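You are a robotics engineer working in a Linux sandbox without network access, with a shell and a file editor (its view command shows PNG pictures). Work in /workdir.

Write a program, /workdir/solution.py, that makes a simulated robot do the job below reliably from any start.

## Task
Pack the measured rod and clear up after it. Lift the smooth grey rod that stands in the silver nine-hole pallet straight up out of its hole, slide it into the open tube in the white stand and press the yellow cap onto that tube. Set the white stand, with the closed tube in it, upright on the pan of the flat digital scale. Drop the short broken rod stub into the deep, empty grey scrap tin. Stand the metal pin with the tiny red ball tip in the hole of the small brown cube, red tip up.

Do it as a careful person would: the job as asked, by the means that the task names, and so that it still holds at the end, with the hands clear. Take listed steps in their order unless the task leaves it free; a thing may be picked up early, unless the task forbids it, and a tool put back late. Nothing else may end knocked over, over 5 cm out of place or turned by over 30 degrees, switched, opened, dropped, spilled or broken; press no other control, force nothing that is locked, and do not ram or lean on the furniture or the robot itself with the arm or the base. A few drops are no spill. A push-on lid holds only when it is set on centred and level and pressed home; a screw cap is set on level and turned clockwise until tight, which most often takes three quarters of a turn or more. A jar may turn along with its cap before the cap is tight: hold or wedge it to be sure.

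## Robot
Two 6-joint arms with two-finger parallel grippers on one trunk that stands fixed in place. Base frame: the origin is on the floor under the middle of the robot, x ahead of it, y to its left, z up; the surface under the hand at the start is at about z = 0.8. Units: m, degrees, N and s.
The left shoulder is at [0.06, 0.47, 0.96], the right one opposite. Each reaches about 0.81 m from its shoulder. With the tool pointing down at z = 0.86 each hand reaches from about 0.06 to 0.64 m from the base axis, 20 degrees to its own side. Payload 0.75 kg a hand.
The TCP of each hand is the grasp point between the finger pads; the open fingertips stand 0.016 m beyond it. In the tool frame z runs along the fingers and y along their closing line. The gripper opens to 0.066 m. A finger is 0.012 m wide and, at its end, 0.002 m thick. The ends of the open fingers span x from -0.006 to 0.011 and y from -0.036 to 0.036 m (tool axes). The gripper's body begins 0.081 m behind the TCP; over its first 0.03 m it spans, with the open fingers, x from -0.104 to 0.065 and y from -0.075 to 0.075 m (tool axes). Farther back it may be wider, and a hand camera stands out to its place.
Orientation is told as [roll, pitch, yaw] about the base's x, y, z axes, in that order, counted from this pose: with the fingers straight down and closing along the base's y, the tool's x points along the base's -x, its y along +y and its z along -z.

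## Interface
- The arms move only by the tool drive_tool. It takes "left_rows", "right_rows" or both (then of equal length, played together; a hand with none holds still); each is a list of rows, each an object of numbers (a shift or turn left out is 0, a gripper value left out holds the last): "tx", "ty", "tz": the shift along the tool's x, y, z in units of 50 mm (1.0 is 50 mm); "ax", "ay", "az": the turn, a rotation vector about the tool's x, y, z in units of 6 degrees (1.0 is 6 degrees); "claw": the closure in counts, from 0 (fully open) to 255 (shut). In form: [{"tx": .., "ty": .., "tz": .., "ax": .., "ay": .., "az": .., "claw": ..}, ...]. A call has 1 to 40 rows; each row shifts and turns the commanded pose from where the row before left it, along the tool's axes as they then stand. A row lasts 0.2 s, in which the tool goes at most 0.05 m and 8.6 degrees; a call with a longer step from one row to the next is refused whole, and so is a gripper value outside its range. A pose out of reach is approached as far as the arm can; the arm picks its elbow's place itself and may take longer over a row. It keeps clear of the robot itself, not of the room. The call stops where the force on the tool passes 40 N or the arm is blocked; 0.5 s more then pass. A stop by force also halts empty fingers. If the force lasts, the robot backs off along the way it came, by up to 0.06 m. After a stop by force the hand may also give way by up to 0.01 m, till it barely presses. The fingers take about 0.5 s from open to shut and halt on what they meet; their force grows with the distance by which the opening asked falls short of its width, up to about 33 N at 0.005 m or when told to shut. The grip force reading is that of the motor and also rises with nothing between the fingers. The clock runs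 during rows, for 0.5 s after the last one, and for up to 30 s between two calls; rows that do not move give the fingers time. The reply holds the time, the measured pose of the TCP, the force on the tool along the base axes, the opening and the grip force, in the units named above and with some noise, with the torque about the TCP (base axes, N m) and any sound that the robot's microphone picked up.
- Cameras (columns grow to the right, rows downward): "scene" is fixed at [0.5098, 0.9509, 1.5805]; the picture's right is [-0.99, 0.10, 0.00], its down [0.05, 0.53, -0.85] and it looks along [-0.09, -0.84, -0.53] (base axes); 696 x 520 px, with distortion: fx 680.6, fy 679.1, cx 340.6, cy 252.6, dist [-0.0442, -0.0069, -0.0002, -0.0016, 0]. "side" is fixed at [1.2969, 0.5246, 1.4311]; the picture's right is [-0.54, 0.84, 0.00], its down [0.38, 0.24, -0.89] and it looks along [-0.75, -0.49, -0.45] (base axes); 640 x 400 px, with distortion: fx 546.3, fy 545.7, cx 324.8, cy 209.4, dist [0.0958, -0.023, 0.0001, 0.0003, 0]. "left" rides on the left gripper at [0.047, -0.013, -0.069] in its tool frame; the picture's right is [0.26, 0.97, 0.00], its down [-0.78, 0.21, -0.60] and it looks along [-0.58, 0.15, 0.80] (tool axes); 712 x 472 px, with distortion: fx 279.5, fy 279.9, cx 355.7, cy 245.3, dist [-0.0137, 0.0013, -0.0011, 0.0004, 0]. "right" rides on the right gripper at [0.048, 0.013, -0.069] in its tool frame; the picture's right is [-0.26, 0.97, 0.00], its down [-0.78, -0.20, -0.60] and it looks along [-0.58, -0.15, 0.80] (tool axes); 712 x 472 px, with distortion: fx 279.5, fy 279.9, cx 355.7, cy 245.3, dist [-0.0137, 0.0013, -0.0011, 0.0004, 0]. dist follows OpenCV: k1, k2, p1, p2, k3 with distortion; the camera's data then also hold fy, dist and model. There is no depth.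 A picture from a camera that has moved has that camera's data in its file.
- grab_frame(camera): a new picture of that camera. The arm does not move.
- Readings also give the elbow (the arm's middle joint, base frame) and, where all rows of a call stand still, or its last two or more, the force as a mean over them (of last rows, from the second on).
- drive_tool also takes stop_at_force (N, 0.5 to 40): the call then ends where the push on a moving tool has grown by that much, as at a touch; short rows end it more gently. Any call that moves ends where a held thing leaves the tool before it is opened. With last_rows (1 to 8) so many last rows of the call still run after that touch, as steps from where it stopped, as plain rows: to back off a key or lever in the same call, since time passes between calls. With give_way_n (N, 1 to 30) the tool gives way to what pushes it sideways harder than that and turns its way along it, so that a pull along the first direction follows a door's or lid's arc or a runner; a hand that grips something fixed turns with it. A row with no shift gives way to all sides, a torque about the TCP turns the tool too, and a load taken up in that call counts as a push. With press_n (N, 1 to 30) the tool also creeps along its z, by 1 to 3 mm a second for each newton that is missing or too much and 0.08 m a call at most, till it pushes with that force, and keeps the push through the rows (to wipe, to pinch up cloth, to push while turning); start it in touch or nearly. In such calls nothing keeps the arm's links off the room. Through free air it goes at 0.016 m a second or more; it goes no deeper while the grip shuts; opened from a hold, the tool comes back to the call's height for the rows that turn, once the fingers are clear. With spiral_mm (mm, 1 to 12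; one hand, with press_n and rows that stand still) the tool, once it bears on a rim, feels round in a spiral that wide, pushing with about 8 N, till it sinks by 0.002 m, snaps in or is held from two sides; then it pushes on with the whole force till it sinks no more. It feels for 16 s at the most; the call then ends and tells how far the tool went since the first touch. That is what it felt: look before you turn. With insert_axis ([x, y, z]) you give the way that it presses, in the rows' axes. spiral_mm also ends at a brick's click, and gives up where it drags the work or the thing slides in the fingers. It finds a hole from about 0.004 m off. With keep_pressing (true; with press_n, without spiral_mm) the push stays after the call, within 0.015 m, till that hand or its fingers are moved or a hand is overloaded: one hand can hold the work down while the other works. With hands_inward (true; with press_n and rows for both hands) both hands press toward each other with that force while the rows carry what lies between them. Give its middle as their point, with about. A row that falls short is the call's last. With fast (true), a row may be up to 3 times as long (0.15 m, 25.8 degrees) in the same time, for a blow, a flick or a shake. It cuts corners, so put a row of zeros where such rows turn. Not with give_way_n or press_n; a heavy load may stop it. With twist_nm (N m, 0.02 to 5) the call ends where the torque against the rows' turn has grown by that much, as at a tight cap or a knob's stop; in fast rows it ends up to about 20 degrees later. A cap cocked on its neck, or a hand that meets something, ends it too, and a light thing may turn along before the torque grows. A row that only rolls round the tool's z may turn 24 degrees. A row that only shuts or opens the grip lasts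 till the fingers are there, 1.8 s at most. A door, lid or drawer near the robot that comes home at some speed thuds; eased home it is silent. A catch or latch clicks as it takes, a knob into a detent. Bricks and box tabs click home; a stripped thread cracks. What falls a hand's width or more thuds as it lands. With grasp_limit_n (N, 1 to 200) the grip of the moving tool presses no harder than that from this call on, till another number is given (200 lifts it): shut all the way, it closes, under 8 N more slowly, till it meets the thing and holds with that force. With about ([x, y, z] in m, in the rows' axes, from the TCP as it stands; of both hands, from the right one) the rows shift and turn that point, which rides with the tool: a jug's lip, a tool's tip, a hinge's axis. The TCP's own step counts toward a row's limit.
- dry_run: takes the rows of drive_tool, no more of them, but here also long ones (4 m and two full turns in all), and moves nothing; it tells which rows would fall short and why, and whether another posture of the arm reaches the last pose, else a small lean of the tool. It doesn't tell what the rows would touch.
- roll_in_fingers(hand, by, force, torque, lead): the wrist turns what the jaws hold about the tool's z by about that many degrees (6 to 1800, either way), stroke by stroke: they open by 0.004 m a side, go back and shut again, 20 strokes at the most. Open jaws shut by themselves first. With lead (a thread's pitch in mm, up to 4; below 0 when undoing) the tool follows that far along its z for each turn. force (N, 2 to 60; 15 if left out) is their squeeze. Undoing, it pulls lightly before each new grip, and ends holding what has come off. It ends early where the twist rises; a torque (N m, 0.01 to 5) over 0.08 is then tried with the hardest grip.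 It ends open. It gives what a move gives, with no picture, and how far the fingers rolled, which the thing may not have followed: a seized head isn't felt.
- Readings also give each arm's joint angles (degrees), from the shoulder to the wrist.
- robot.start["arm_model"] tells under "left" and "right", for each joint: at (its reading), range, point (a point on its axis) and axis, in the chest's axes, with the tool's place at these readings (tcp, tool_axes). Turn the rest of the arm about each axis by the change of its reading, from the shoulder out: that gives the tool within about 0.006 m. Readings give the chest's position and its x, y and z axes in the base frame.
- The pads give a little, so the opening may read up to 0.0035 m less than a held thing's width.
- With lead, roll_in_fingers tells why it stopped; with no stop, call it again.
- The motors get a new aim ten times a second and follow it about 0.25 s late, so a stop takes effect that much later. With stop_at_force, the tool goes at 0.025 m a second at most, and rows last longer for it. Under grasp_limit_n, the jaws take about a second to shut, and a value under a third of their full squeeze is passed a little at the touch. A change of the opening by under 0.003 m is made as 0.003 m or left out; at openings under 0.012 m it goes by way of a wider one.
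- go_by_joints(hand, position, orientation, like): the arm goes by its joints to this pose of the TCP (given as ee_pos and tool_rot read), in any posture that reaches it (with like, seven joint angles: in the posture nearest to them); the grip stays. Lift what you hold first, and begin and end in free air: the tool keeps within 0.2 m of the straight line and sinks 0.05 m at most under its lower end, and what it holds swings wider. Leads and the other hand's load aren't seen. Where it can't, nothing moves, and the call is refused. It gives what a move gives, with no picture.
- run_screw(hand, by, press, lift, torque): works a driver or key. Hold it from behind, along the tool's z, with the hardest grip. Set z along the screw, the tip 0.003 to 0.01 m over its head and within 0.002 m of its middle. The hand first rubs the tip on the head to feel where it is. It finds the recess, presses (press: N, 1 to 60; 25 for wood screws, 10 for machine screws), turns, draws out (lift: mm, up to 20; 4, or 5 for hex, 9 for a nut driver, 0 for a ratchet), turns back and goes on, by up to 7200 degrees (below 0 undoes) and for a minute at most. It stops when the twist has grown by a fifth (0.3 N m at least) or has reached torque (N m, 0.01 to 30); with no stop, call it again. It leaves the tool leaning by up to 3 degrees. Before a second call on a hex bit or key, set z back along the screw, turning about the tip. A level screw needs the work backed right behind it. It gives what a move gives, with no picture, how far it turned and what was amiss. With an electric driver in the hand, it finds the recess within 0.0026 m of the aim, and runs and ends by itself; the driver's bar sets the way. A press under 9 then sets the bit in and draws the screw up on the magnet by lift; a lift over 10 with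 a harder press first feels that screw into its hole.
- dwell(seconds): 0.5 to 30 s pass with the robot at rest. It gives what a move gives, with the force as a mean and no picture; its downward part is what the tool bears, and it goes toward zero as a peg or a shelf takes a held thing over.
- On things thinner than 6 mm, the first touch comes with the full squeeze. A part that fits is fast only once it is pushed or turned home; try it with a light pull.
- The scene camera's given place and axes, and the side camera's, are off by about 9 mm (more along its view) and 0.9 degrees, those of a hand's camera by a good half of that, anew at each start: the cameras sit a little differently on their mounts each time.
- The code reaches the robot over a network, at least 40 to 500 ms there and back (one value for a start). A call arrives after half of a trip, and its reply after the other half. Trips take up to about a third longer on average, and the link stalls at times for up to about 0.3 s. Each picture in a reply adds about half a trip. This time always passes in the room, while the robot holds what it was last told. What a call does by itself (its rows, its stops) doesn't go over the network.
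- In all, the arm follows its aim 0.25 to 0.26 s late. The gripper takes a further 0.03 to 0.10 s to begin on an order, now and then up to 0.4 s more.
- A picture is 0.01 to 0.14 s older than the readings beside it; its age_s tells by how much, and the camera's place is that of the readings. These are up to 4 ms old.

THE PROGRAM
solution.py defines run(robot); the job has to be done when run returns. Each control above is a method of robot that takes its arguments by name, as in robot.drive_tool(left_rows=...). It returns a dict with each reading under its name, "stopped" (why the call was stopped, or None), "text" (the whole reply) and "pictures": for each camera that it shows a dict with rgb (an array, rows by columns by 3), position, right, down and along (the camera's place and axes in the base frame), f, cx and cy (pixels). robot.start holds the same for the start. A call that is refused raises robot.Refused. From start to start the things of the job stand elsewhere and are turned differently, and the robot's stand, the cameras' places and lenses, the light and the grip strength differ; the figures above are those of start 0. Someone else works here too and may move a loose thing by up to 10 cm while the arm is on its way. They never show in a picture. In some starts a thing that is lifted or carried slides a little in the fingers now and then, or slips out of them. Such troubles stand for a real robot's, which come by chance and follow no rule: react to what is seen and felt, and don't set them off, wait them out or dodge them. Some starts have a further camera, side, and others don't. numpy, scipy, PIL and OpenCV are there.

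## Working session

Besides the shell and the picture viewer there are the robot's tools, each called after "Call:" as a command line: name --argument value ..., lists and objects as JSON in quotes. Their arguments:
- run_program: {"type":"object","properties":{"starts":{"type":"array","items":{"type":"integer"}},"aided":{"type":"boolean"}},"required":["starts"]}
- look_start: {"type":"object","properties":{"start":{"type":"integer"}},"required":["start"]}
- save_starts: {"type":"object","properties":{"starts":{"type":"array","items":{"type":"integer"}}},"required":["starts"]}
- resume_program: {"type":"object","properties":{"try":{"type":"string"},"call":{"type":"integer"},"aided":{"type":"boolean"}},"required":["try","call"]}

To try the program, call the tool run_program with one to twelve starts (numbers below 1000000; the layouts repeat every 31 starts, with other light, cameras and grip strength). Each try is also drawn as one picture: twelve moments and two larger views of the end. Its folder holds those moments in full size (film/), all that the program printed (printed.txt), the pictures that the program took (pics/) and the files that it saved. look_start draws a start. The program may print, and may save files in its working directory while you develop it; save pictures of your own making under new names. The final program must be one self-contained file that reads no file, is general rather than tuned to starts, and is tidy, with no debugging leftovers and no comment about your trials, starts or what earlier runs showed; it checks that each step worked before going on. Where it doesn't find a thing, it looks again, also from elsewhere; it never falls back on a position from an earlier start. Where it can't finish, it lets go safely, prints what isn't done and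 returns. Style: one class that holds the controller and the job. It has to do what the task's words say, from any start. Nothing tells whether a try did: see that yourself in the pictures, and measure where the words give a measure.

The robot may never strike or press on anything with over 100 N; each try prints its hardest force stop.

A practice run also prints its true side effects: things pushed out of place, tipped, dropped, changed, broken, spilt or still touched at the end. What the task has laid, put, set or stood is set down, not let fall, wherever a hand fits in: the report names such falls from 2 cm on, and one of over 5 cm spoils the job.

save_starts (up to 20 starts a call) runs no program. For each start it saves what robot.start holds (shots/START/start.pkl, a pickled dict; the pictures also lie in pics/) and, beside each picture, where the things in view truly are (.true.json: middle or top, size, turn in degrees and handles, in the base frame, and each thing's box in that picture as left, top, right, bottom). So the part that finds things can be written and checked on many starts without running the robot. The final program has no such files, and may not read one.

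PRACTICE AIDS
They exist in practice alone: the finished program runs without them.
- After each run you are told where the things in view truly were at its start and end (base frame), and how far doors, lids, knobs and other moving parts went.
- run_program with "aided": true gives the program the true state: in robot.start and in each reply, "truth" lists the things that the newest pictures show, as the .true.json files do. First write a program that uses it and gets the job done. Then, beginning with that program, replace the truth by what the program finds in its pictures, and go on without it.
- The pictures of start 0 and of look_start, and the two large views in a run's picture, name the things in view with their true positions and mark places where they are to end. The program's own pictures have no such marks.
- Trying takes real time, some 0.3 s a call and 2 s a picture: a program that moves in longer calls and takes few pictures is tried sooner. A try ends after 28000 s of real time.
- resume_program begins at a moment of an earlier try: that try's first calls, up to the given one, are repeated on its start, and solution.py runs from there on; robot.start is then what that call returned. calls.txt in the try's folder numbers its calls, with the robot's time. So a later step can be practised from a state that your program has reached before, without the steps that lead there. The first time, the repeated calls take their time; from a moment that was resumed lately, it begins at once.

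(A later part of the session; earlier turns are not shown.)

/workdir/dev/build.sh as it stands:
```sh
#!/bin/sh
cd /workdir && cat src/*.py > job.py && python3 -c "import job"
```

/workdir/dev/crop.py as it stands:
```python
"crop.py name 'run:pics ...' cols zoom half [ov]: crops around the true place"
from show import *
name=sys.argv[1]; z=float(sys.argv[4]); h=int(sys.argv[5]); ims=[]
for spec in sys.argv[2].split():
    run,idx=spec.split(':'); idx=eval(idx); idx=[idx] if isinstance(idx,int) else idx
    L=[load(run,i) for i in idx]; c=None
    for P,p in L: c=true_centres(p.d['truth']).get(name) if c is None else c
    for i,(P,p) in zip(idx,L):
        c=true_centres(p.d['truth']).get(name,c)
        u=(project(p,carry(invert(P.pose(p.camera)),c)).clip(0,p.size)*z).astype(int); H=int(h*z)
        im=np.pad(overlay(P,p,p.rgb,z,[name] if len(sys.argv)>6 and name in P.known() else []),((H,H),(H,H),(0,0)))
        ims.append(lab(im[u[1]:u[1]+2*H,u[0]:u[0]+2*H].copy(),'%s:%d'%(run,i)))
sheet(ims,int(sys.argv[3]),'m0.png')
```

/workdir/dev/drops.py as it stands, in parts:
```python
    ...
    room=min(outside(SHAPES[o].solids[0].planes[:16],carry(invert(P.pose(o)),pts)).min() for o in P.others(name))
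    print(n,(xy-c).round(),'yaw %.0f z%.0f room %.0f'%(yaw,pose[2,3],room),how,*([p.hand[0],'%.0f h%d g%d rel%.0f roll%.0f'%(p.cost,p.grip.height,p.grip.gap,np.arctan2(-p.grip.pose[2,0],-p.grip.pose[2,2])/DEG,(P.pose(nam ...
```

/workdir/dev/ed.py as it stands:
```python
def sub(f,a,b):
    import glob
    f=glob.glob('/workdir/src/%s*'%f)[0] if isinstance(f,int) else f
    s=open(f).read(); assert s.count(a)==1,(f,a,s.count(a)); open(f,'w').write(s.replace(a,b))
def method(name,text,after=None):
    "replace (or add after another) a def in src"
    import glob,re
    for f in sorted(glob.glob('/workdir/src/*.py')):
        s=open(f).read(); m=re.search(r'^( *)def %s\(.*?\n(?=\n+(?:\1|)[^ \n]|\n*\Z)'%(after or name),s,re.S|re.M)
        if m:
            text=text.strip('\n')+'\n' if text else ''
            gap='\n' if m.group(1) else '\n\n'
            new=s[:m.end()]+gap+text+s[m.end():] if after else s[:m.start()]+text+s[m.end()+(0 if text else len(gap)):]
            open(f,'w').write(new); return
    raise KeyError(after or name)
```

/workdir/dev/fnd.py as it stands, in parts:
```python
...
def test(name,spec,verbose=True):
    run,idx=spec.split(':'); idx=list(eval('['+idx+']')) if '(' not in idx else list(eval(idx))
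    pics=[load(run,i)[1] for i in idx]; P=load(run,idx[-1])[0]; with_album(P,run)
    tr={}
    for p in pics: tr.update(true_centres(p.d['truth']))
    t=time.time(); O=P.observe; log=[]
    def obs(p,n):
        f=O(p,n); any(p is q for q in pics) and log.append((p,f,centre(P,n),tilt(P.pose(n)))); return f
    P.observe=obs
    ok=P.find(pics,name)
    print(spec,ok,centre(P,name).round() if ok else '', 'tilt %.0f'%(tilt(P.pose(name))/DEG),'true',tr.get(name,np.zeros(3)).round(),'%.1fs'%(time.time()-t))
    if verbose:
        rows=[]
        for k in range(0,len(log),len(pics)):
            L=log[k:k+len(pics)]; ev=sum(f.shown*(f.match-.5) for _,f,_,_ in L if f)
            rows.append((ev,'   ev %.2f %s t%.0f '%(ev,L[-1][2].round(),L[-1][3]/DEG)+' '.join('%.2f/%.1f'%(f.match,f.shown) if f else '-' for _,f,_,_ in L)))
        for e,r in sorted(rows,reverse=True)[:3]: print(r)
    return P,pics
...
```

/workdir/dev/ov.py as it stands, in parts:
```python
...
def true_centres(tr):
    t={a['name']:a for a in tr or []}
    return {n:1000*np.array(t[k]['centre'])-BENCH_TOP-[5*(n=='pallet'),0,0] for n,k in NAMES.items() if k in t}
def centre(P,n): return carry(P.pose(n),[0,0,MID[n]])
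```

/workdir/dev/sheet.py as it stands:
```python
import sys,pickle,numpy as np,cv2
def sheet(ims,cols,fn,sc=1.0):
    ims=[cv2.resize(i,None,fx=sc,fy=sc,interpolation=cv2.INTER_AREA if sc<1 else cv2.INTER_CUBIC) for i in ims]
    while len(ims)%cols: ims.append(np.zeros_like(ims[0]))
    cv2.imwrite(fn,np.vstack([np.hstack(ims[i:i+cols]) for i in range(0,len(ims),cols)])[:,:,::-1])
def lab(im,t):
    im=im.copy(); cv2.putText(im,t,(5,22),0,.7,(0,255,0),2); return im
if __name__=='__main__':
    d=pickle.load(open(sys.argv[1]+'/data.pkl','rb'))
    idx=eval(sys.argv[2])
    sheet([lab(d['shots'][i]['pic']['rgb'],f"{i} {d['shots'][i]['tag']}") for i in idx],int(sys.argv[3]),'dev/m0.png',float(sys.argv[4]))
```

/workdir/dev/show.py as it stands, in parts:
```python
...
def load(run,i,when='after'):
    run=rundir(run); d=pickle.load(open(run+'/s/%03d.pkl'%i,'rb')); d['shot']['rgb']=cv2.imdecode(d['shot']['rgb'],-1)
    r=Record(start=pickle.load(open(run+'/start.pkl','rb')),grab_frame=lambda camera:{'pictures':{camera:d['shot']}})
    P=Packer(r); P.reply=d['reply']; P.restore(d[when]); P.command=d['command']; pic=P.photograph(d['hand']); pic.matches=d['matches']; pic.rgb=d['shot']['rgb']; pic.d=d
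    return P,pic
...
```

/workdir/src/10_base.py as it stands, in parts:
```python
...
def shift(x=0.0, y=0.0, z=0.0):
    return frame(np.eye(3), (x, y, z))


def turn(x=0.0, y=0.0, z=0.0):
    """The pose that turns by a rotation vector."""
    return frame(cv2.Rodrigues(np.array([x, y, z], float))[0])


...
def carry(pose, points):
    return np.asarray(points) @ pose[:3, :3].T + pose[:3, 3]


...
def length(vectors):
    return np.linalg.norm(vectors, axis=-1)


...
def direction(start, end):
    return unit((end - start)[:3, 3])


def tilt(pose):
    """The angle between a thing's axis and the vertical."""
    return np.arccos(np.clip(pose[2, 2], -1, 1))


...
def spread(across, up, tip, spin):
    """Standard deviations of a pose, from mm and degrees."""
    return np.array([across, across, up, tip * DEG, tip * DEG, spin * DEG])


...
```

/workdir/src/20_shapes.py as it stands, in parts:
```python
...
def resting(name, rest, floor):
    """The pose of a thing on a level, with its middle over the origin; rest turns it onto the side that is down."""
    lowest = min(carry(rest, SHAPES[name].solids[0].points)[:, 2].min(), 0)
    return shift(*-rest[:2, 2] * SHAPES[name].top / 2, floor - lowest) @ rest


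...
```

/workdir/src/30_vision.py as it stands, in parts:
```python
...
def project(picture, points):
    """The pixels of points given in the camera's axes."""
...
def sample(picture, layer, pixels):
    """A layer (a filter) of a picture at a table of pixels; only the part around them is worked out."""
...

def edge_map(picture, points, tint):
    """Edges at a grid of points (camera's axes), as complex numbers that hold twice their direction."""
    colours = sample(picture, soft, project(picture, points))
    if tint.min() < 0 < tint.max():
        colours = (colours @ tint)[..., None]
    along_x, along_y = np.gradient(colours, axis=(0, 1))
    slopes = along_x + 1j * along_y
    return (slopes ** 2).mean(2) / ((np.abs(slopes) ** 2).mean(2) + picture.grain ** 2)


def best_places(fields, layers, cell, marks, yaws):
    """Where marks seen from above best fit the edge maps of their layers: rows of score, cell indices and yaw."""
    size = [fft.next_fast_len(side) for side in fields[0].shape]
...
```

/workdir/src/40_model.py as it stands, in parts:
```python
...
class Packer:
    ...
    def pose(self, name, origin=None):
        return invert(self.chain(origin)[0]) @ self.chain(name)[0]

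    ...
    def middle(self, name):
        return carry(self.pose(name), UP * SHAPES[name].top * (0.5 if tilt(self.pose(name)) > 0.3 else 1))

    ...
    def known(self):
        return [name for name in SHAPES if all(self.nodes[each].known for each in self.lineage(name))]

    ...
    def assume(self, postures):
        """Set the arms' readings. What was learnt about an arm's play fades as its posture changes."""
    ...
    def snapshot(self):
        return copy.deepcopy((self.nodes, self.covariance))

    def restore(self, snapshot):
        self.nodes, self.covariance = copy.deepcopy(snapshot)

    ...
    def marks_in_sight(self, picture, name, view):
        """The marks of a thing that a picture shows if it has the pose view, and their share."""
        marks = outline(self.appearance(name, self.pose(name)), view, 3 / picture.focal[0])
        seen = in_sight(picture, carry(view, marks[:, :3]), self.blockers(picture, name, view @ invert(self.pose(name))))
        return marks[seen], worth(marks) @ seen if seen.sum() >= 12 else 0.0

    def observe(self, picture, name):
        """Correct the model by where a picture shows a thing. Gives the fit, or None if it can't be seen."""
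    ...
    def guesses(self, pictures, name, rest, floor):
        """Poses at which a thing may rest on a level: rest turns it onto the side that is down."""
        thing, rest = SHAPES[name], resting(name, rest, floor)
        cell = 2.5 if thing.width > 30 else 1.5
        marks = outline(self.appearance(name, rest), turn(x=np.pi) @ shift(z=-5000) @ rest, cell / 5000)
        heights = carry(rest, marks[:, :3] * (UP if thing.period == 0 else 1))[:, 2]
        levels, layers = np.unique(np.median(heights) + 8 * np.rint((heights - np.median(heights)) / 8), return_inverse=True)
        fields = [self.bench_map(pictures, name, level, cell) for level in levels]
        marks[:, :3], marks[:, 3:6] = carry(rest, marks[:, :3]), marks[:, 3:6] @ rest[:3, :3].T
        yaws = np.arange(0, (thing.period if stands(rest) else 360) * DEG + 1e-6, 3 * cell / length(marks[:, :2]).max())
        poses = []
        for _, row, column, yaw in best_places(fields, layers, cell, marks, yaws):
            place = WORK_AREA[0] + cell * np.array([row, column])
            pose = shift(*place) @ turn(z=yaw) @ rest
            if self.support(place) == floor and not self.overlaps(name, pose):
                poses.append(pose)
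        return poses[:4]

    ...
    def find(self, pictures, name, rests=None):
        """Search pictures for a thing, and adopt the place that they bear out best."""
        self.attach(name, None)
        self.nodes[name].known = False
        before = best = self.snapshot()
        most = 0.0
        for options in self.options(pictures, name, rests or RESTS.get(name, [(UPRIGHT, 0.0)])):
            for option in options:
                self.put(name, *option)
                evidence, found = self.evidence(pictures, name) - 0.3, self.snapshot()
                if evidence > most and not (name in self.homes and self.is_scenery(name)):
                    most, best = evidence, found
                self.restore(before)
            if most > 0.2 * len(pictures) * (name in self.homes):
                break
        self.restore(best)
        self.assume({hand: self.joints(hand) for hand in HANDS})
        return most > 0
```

```bash
cd /workdir/dev; ./py crop.py rod "19_16:range(22,34) 23_29:range(22,28) 23_30:range(22,28)" 6 2 60
```

```text
(no output)
```

View /workdir/dev/m0.png

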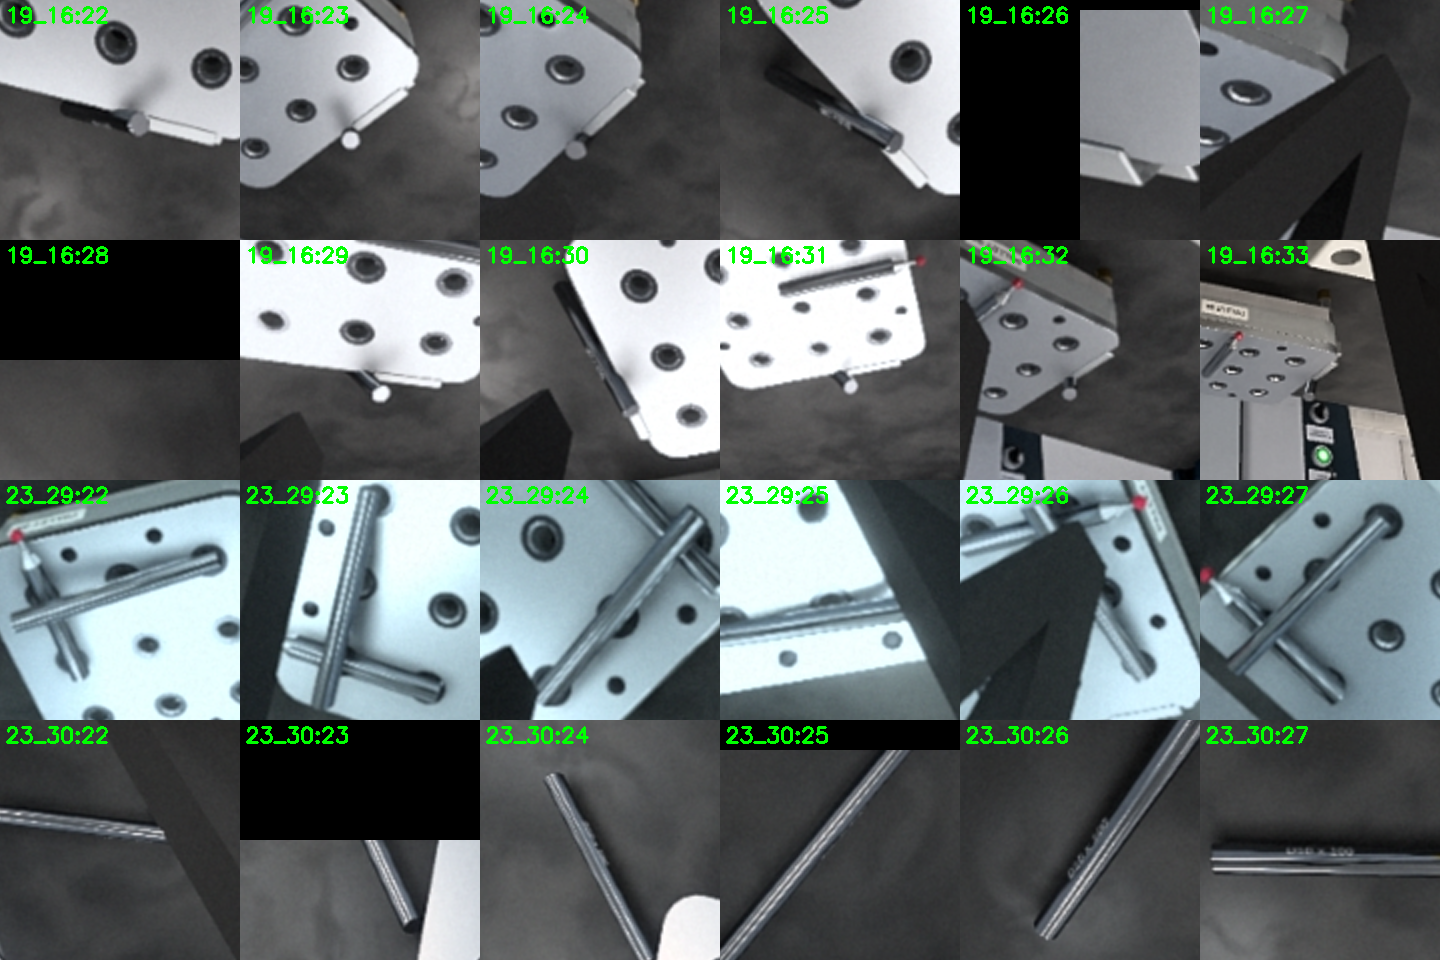

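```bash
cd /workdir/dev; cat > t8.py <<'EOF'
from show import *
name,spec=sys.argv[1:3]; run,idx=spec.split(':'); idx=list(eval(idx))
pics=[load(run,i)[1] for i in idx]; P=load(run,idx[-1])[0]; tr={}
for p in pics: tr.update(true_centres(p.d['truth']))
g=tr[name]+centre(P,'pallet')-tr['pallet']; print(g.round(), P.middle(name).round()); P.nodes[name].known=False
B=job.best_places
def bp(*a):
    global last; last=B(*a); return last
job.best_places=bp; b=P.snapshot()
for rest,floor in eval(sys.argv[3]):
    G=P.guesses(pics,name,rest,floor); xy=WORK_AREA[0]+1.5*last[:,1:3]; d=length(xy-g[:2])
    print('tilt %.0f top scores'%(tilt(rest)/DEG),last[:6,0].round(2),xy[:4].round().tolist())
    for k in np.nonzero(d<25)[0][:3]:
        P.put(name,None,shift(*xy[k])@turn(z=last[k,3])@resting(name,rest,floor),spread(4,4,4,4)); F=[P.observe(p,name) for p in pics]
        print('   rank',k,'%.2f'%last[k,0],xy[k],'yaw %.0f'%(last[k,3]/DEG),'ev %.2f'%sum(f.shown*(f.match-.5) for f in F if f),*['%.2f/%.1f'%(f.match,f.shown) if f else '-' for f in F],centre(P,name).round()); P.restore(b)
EOF
./py t8.py rod "19_16:range(22,26)" "LEANING[3:]"; ./py t8.py rod "19_16:range(22,33)" "LEANING[4:6]"
```

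```text
[ 562. -399.   43.] [ 527. -338.  215.]
tilt 55 top scores [0.29 0.27 0.26 0.25 0.25 0.25] [[558.0, -206.0], [574.0, -166.0], [538.0, -205.0], [526.0, -205.0]]
   rank 10 0.22 [ 566. -385.] yaw 114 ev -0.26 0.68/0.5 - - 0.12/0.9 [ 563. -384.   30.]
   rank 37 0.18 [ 558.5 -413.5] yaw 90 ev -0.13 0.42/0.4 - - 0.38/0.8 [ 558. -414.   33.]
tilt 43 top scores [0.19 0.18 0.17 0.17 0.15 0.15] [[378.0, -482.0], [540.0, -206.0], [605.0, -214.0], [406.0, -61.0]]
   rank 24 0.13 [ 561.5 -374.5] yaw 103 ev -0.72 0.27/0.8 0.30/0.7 0.25/0.8 0.29/1.0 [ 562. -374.   40.]
   rank 26 0.13 [ 551. -421.] yaw 96 ev 0.25 0.52/0.5 0.79/0.5 0.69/0.5 0.49/0.5 [ 549. -416.   43.]
   rank 32 0.12 [ 560. -394.] yaw 130 ev 0.69 0.74/0.8 0.92/0.7 0.65/0.8 0.61/1.0 [ 562. -400.   43.]
tilt 31 top scores [0.17 0.16 0.16 0.16 0.16 0.16] [[358.0, -286.0], [389.0, -286.0], [354.0, -248.0], [347.0, -265.0]]
   rank 12 0.14 [ 552.5 -392.5] yaw 129 ev 0.27 0.53/0.6 0.86/0.6 0.65/0.6 0.45/0.9 [ 556. -397.   42.]
tilt 19 top scores [0.27 0.25 0.25 0.24 0.24 0.24] [[533.0, -217.0], [560.0, -234.0], [563.0, -220.0], [364.0, -277.0]]
[ 562. -399.   43.] [ 565. -210.    5.]
tilt 43 top scores [0.15 0.15 0.15 0.15 0.14 0.14] [[452.0, -108.0], [302.0, -182.0], [300.0, -142.0], [520.0, -206.0]]
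   rank 11 0.14 [ 561.5 -374.5] yaw 103 ev -1.20 0.34/0.8 0.30/0.7 0.25/0.8 0.31/1.0 0.25/0.3 - - 0.13/0.5 0.43/0.7 0.28/0.5 0.31/0.6 [ 562. -374.   40.]
   rank 34 0.12 [ 569.  -389.5] yaw 109 ev 0.82 0.38/1.0 0.76/0.8 0.71/0.7 0.57/1.0 - - - 0.80/0.5 0.55/0.8 0.80/0.5 0.79/0.6 [ 560. -401.   43.]
   rank 39 0.12 [ 560.  -404.5] yaw 253 ev -0.78 0.37/0.7 0.53/0.4 - 0.29/1.0 - - - 0.27/0.5 0.45/0.7 0.11/0.5 0.08/0.3 [ 560. -404.   40.]
tilt 31 top scores [0.18 0.17 0.17 0.16 0.16 0.16] [[436.0, -422.0], [420.0, -426.0], [436.0, -474.0], [450.0, -468.0]]
   rank 48 0.10 [ 575.  -395.5] yaw 103 ev 0.62 0.41/1.0 0.69/1.0 0.56/0.6 0.48/0.9 - - - 0.83/0.5 0.61/0.7 0.80/0.5 0.67/0.5 [ 559. -399.   41.]
   rank 55 0.10 [ 564.5 -401.5] yaw 129 ev 1.39 0.72/1.0 0.92/0.7 0.65/0.8 0.58/1.0 - - - 0.84/0.5 0.68/0.9 0.80/0.6 0.86/0.6 [ 562. -400.   43.]
   rank 58 0.10 [ 560.  -413.5] yaw 249 ev -1.16 0.18/0.8 0.28/0.6 - 0.34/1.0 - - - 0.06/0.4 0.33/0.8 0.14/0.6 0.24/0.4 [ 560. -414.   45.]
```

```bash
cd /workdir/dev; cat > /tmp/e14.py <<'EOF'
from ed import *
method('edge_map','''
def edge_map(picture, points, tint):
    """Unexplained edges at a grid of points (camera's axes), as complex numbers that hold twice their direction."""
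    pixels = project(picture, points).astype(np.float32)
    colours = sample(picture, soft, pixels)
    if tint.min() < 0 < tint.max():
        colours = (colours @ tint)[..., None]
    along_x, along_y = np.gradient(colours, axis=(0, 1))
    slopes = along_x + 1j * along_y
    unexplained = cv2.remap(picture.unexplained, pixels, None, cv2.INTER_NEAREST)
    return unexplained * (slopes ** 2).mean(2) / ((np.abs(slopes) ** 2).mean(2) + picture.grain ** 2)
''')
method('explain','''
    def explain(self, picture):
        """Blank out the outlines of the known things, for a search of a picture."""
        self.assume(picture.joints)
        mask = np.ones(picture.size[::-1], np.uint8)
        for name in self.known():
            view = self.pose(name, picture.camera)
            columns, rows = np.rint(project(picture, carry(view, self.marks_in_sight(picture, name, view)[0][:, :3]))).T
            mask[rows.astype(int), columns.astype(int)] = 0
        picture.unexplained = cv2.erode(mask, np.ones((7, 7)))
''',after='look')
sub(40,'''        before = best = self.snapshot()
        most = 0.0
''','''        before = best = self.snapshot()
        for picture in pictures:
            self.explain(picture)
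        most = 0.0
''')
sub('/workdir/dev/t8.py','B=job.best_places','[P.explain(p) for p in pics]; B=job.best_places')
sub('/workdir/dev/wrap.py',"QUIET='","QUIET='explain ")
EOF
./py /tmp/e14.py; ./build.sh; ./py t8.py rod "19_16:range(22,26)" "LEANING[3:]"; ./py t8.py rod "19_16:range(22,33)" "LEANING[4:6]";  ./py t8.py rod "23_29:range(22,26)" "LEANING[:1]"; ./py t8.py rod "23_28:range(23,27)" "[(UPRIGHT,0)]"
```

```text
[ 562. -399.   43.] [ 527. -338.  215.]
tilt 55 top scores [0.2  0.2  0.2  0.2  0.2  0.19] [[726.0, -172.0], [720.0, -199.0], [454.0, -319.0], [286.0, -397.0]]
   rank 13 0.18 [ 569. -385.] yaw 102 ev -0.24 0.34/1.0 0.43/0.7 0.79/1.0 0.17/1.0 [ 567. -390.   35.]
tilt 43 top scores [0.19 0.14 0.13 0.12 0.12 0.12] [[378.0, -482.0], [316.0, -358.0], [722.0, -178.0], [288.0, -391.0]]
   rank 11 0.12 [ 563.  -392.5] yaw 123 ev 0.56 0.61/0.8 0.92/0.7 0.72/0.8 0.51/1.0 [ 561. -403.   45.]
tilt 31 top scores [0.12 0.12 0.12 0.12 0.12 0.12] [[426.0, -382.0], [424.0, -424.0], [380.0, -408.0], [460.0, -421.0]]
   rank 32 0.10 [ 552.5 -392.5] yaw 129 ev 0.27 0.53/0.6 0.86/0.6 0.65/0.6 0.45/0.9 [ 556. -397.   42.]
   rank 47 0.10 [ 540.5 -404.5] yaw 181 ev -0.52 0.44/0.6 0.18/0.6 0.19/0.5 0.31/0.7 [ 540. -404.   45.]
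tilt 19 top scores [0.16 0.15 0.14 0.14 0.14 0.14] [[456.0, -412.0], [431.0, -418.0], [458.0, -404.0], [372.0, -412.0]]
   rank 24 0.11 [ 551. -406.] yaw 172 ev -0.20 0.56/0.6 0.24/0.8 - 0.47/0.8 [ 551. -406.   49.]
   rank 35 0.10 [ 560.  -383.5] yaw 221 ev -0.37 0.26/1.0 0.63/0.7 0.40/0.8 0.35/1.0 [ 556. -370.   46.]
   rank 43 0.10 [ 572. -406.] yaw 283 ev -1.13 0.06/0.6 0.05/0.7 0.09/0.5 0.17/1.0 [ 572. -406.   49.]
[ 562. -399.   43.] [ 565. -210.    5.]
tilt 43 top scores [0.15 0.15 0.14 0.14 0.14 0.13] [[302.0, -182.0], [300.0, -142.0], [276.0, -244.0], [276.0, -260.0]]
   rank 44 0.10 [ 573.5 -388. ] yaw 103 ev -1.11 0.44/1.0 0.33/1.0 0.35/1.0 0.37/1.0 - - - 0.21/0.7 0.47/1.0 0.15/0.5 0.27/0.8 [ 574. -388.   40.]
   rank 49 0.10 [ 563.  -392.5] yaw 123 ev 1.06 0.61/0.8 0.92/0.7 0.72/0.8 0.52/1.0 - - - 0.79/0.5 0.53/0.8 0.80/0.5 0.79/0.6 [ 561. -403.   44.]
tilt 31 top scores [0.15 0.14 0.14 0.14 0.14 0.14] [[438.0, -103.0], [430.0, -100.0], [466.0, -86.0], [468.0, -76.0]]
   rank 49 0.09 [ 566.  -401.5] yaw 129 ev 1.43 0.76/1.0 0.92/0.7 0.65/0.8 0.57/1.0 - - - 0.84/0.5 0.68/0.9 0.80/0.6 0.86/0.6 [ 562. -400.   43.]
   rank 58 0.09 [ 575.  -395.5] yaw 103 ev 0.62 0.41/1.0 0.69/1.0 0.56/0.6 0.48/0.9 - - - 0.83/0.5 0.61/0.7 0.80/0.5 0.67/0.5 [ 559. -399.   41.]
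[ 424. -272.   74.] [ 470. -270.  199.]
tilt 82 top scores [0.34 0.33 0.32 0.3  0.3  0.29] [[659.0, -178.0], [242.0, -235.0], [658.0, -229.0], [422.0, -270.0]]
   rank 3 0.30 [ 422.  -269.5] yaw 186 ev 0.51 0.70/1.0 0.60/1.0 0.71/0.8 0.57/0.6 [ 425. -270.   76.]
   rank 15 0.24 [ 438.5 -271. ] yaw 186 ev 0.08 0.71/1.0 0.40/1.0 0.29/0.8 0.76/0.6 [ 427. -271.   74.]
[ 536. -348.   50.] [ 535. -347.  100.]
tilt 0 top scores [0.75 0.56 0.49 0.41 0.4  0.36] [[534.0, -348.0], [494.0, -146.0], [492.0, -160.0], [461.0, -132.0]]
   rank 0 0.75 [ 534.5 -347.5] yaw 0 ev 1.58 0.93/1.0 0.94/1.0 0.81/1.0 0.90/1.0 [ 535. -347.   50.]
```

```bash
cd /workdir/dev; cat > /tmp/e15.py <<'EOF'
from ed import *
sub(40,'''np.unique(np.median(heights) + 8 * np.rint((heights - np.median(heights)) / 8), return_inverse=True)''','''np.unique(max(heights) + 8 * np.rint((heights - max(heights)) / 8), return_inverse=True)''')
EOF
./py /tmp/e15.py; ./build.sh; ./py t8.py rod "19_16:range(22,26)" "[(turn(y=a*DEG),0) for a in (29,32,34,37,39,41,43)]" & ./py t8.py rod "19_16:range(22,33)" "[(turn(y=a*DEG),0) for a in (34,37,39)]" > /tmp/a.txt; wait; cat /tmp/a.txt
```

```text
[ 562. -399.   43.] [ 527. -338.  215.]
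tilt 29 top scores [0.13 0.13 0.13 0.12 0.12 0.12] [[425.0, -384.0], [460.0, -416.0], [436.0, -427.0], [448.0, -426.0]]
   rank 45 0.10 [ 566.  -404.5] yaw 135 ev 0.67 0.72/1.0 0.92/0.6 0.65/0.8 0.57/1.0 [ 562. -400.   43.]
tilt 32 top scores [0.13 0.12 0.12 0.12 0.12 0.12] [[425.0, -379.0], [380.0, -412.0], [557.0, -400.0], [458.0, -421.0]]
   rank 2 0.12 [ 557. -400.] yaw 126 ev 0.34 0.48/0.7 0.92/0.6 0.71/0.6 0.48/0.9 [ 557. -400.   42.]
   rank 33 0.10 [ 542. -406.] yaw 176 ev -0.56 0.28/0.6 0.25/0.6 0.24/0.5 0.30/0.8 [ 542. -406.   45.]
   rank 44 0.10 [ 561.5 -413.5] yaw 252 ev -0.57 0.27/1.0 0.21/0.6 - 0.34/1.0 [ 562. -414.   45.]
tilt 34 top scores [0.15 0.13 0.12 0.12 0.11 0.11] [[562.0, -402.0], [356.0, -498.0], [292.0, -385.0], [316.0, -344.0]]
   rank 0 0.15 [ 561.5 -401.5] yaw 129 ev 0.46 0.50/0.8 0.87/0.7 0.68/0.7 0.57/1.0 [ 562. -401.   43.]
tilt 37 top scores [0.14 0.14 0.13 0.12 0.12 0.11] [[563.0, -403.0], [683.0, -560.0], [312.0, -348.0], [323.0, -457.0]]
   rank 0 0.14 [ 563. -403.] yaw 129 ev 0.57 0.67/0.8 0.92/0.7 0.74/0.8 0.46/1.0 [ 561. -404.   45.]
tilt 39 top scores [0.14 0.13 0.13 0.12 0.12 0.12] [[684.0, -560.0], [288.0, -390.0], [377.0, -476.0], [312.0, -350.0]]
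   rank 16 0.11 [ 564.5 -404.5] yaw 131 ev 0.72 0.71/0.9 0.92/0.7 0.78/0.8 0.52/1.0 [ 561. -404.   45.]
   rank 59 0.09 [ 566. -397.] yaw 124 ev 0.75 0.70/1.0 1.00/0.7 0.74/0.8 0.52/1.0 [ 561. -403.   45.]
tilt 41 top scores [0.13 0.13 0.13 0.12 0.12 0.12] [[378.0, -480.0], [290.0, -390.0], [720.0, -180.0], [347.0, -442.0]]
   rank 15 0.11 [ 566. -391.] yaw 113 ev 0.72 0.65/1.0 0.92/0.7 0.76/0.8 0.58/1.0 [ 561. -403.   45.]
   rank 50 0.09 [ 554. -379.] yaw 113 ev 0.22 0.45/0.5 0.92/0.5 0.59/0.6 0.45/0.8 [ 551. -394.   50.]
tilt 43 top scores [0.2  0.13 0.13 0.13 0.12 0.12] [[378.0, -482.0], [720.0, -180.0], [310.0, -354.0], [288.0, -391.0]]
   rank 9 0.12 [ 563. -394.] yaw 123 ev 0.43 0.61/0.8 0.92/0.7 0.65/0.8 0.45/1.0 [ 561. -404.   45.]
   rank 43 0.10 [ 563.  -404.5] yaw 253 ev -0.36 0.27/0.8 0.47/0.5 0.43/0.3 0.37/1.0 [ 563. -404.   40.]
[ 562. -399.   43.] [ 565. -210.    5.]
tilt 34 top scores [0.16 0.15 0.14 0.13 0.13 0.12] [[302.0, -145.0], [562.0, -402.0], [473.0, -70.0], [305.0, -90.0]]
   rank 1 0.15 [ 561.5 -401.5] yaw 129 ev 1.22 0.45/0.8 0.87/0.7 0.68/0.7 0.56/1.0 - - - 0.84/0.5 0.78/0.8 0.87/0.6 0.86/0.6 [ 562. -400.   44.]
tilt 37 top scores [0.15 0.15 0.14 0.14 0.13 0.13] [[304.0, -145.0], [563.0, -403.0], [440.0, -104.0], [432.0, -102.0]]
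   rank 1 0.15 [ 563. -403.] yaw 129 ev 1.01 0.67/0.8 0.92/0.7 0.74/0.8 0.45/1.0 - - - 0.71/0.5 0.52/0.9 0.75/0.6 0.79/0.6 [ 561. -403.   45.]
   rank 23 0.11 [ 539. -409.] yaw 83 ev 0.26 0.48/0.5 0.71/0.5 0.69/0.5 0.50/0.5 - - - 0.57/0.5 0.27/0.4 0.61/0.5 0.67/0.5 [ 539. -410.   43.]
tilt 39 top scores [0.15 0.13 0.13 0.13 0.12 0.12] [[304.0, -145.0], [443.0, -106.0], [262.0, -322.0], [270.0, -324.0]]
   rank 37 0.10 [ 564.5 -404.5] yaw 131 ev 1.13 0.71/0.9 0.92/0.7 0.78/0.8 0.52/1.0 - - - 0.75/0.5 0.51/0.9 0.75/0.6 0.71/0.6 [ 561. -403.   45.]
```

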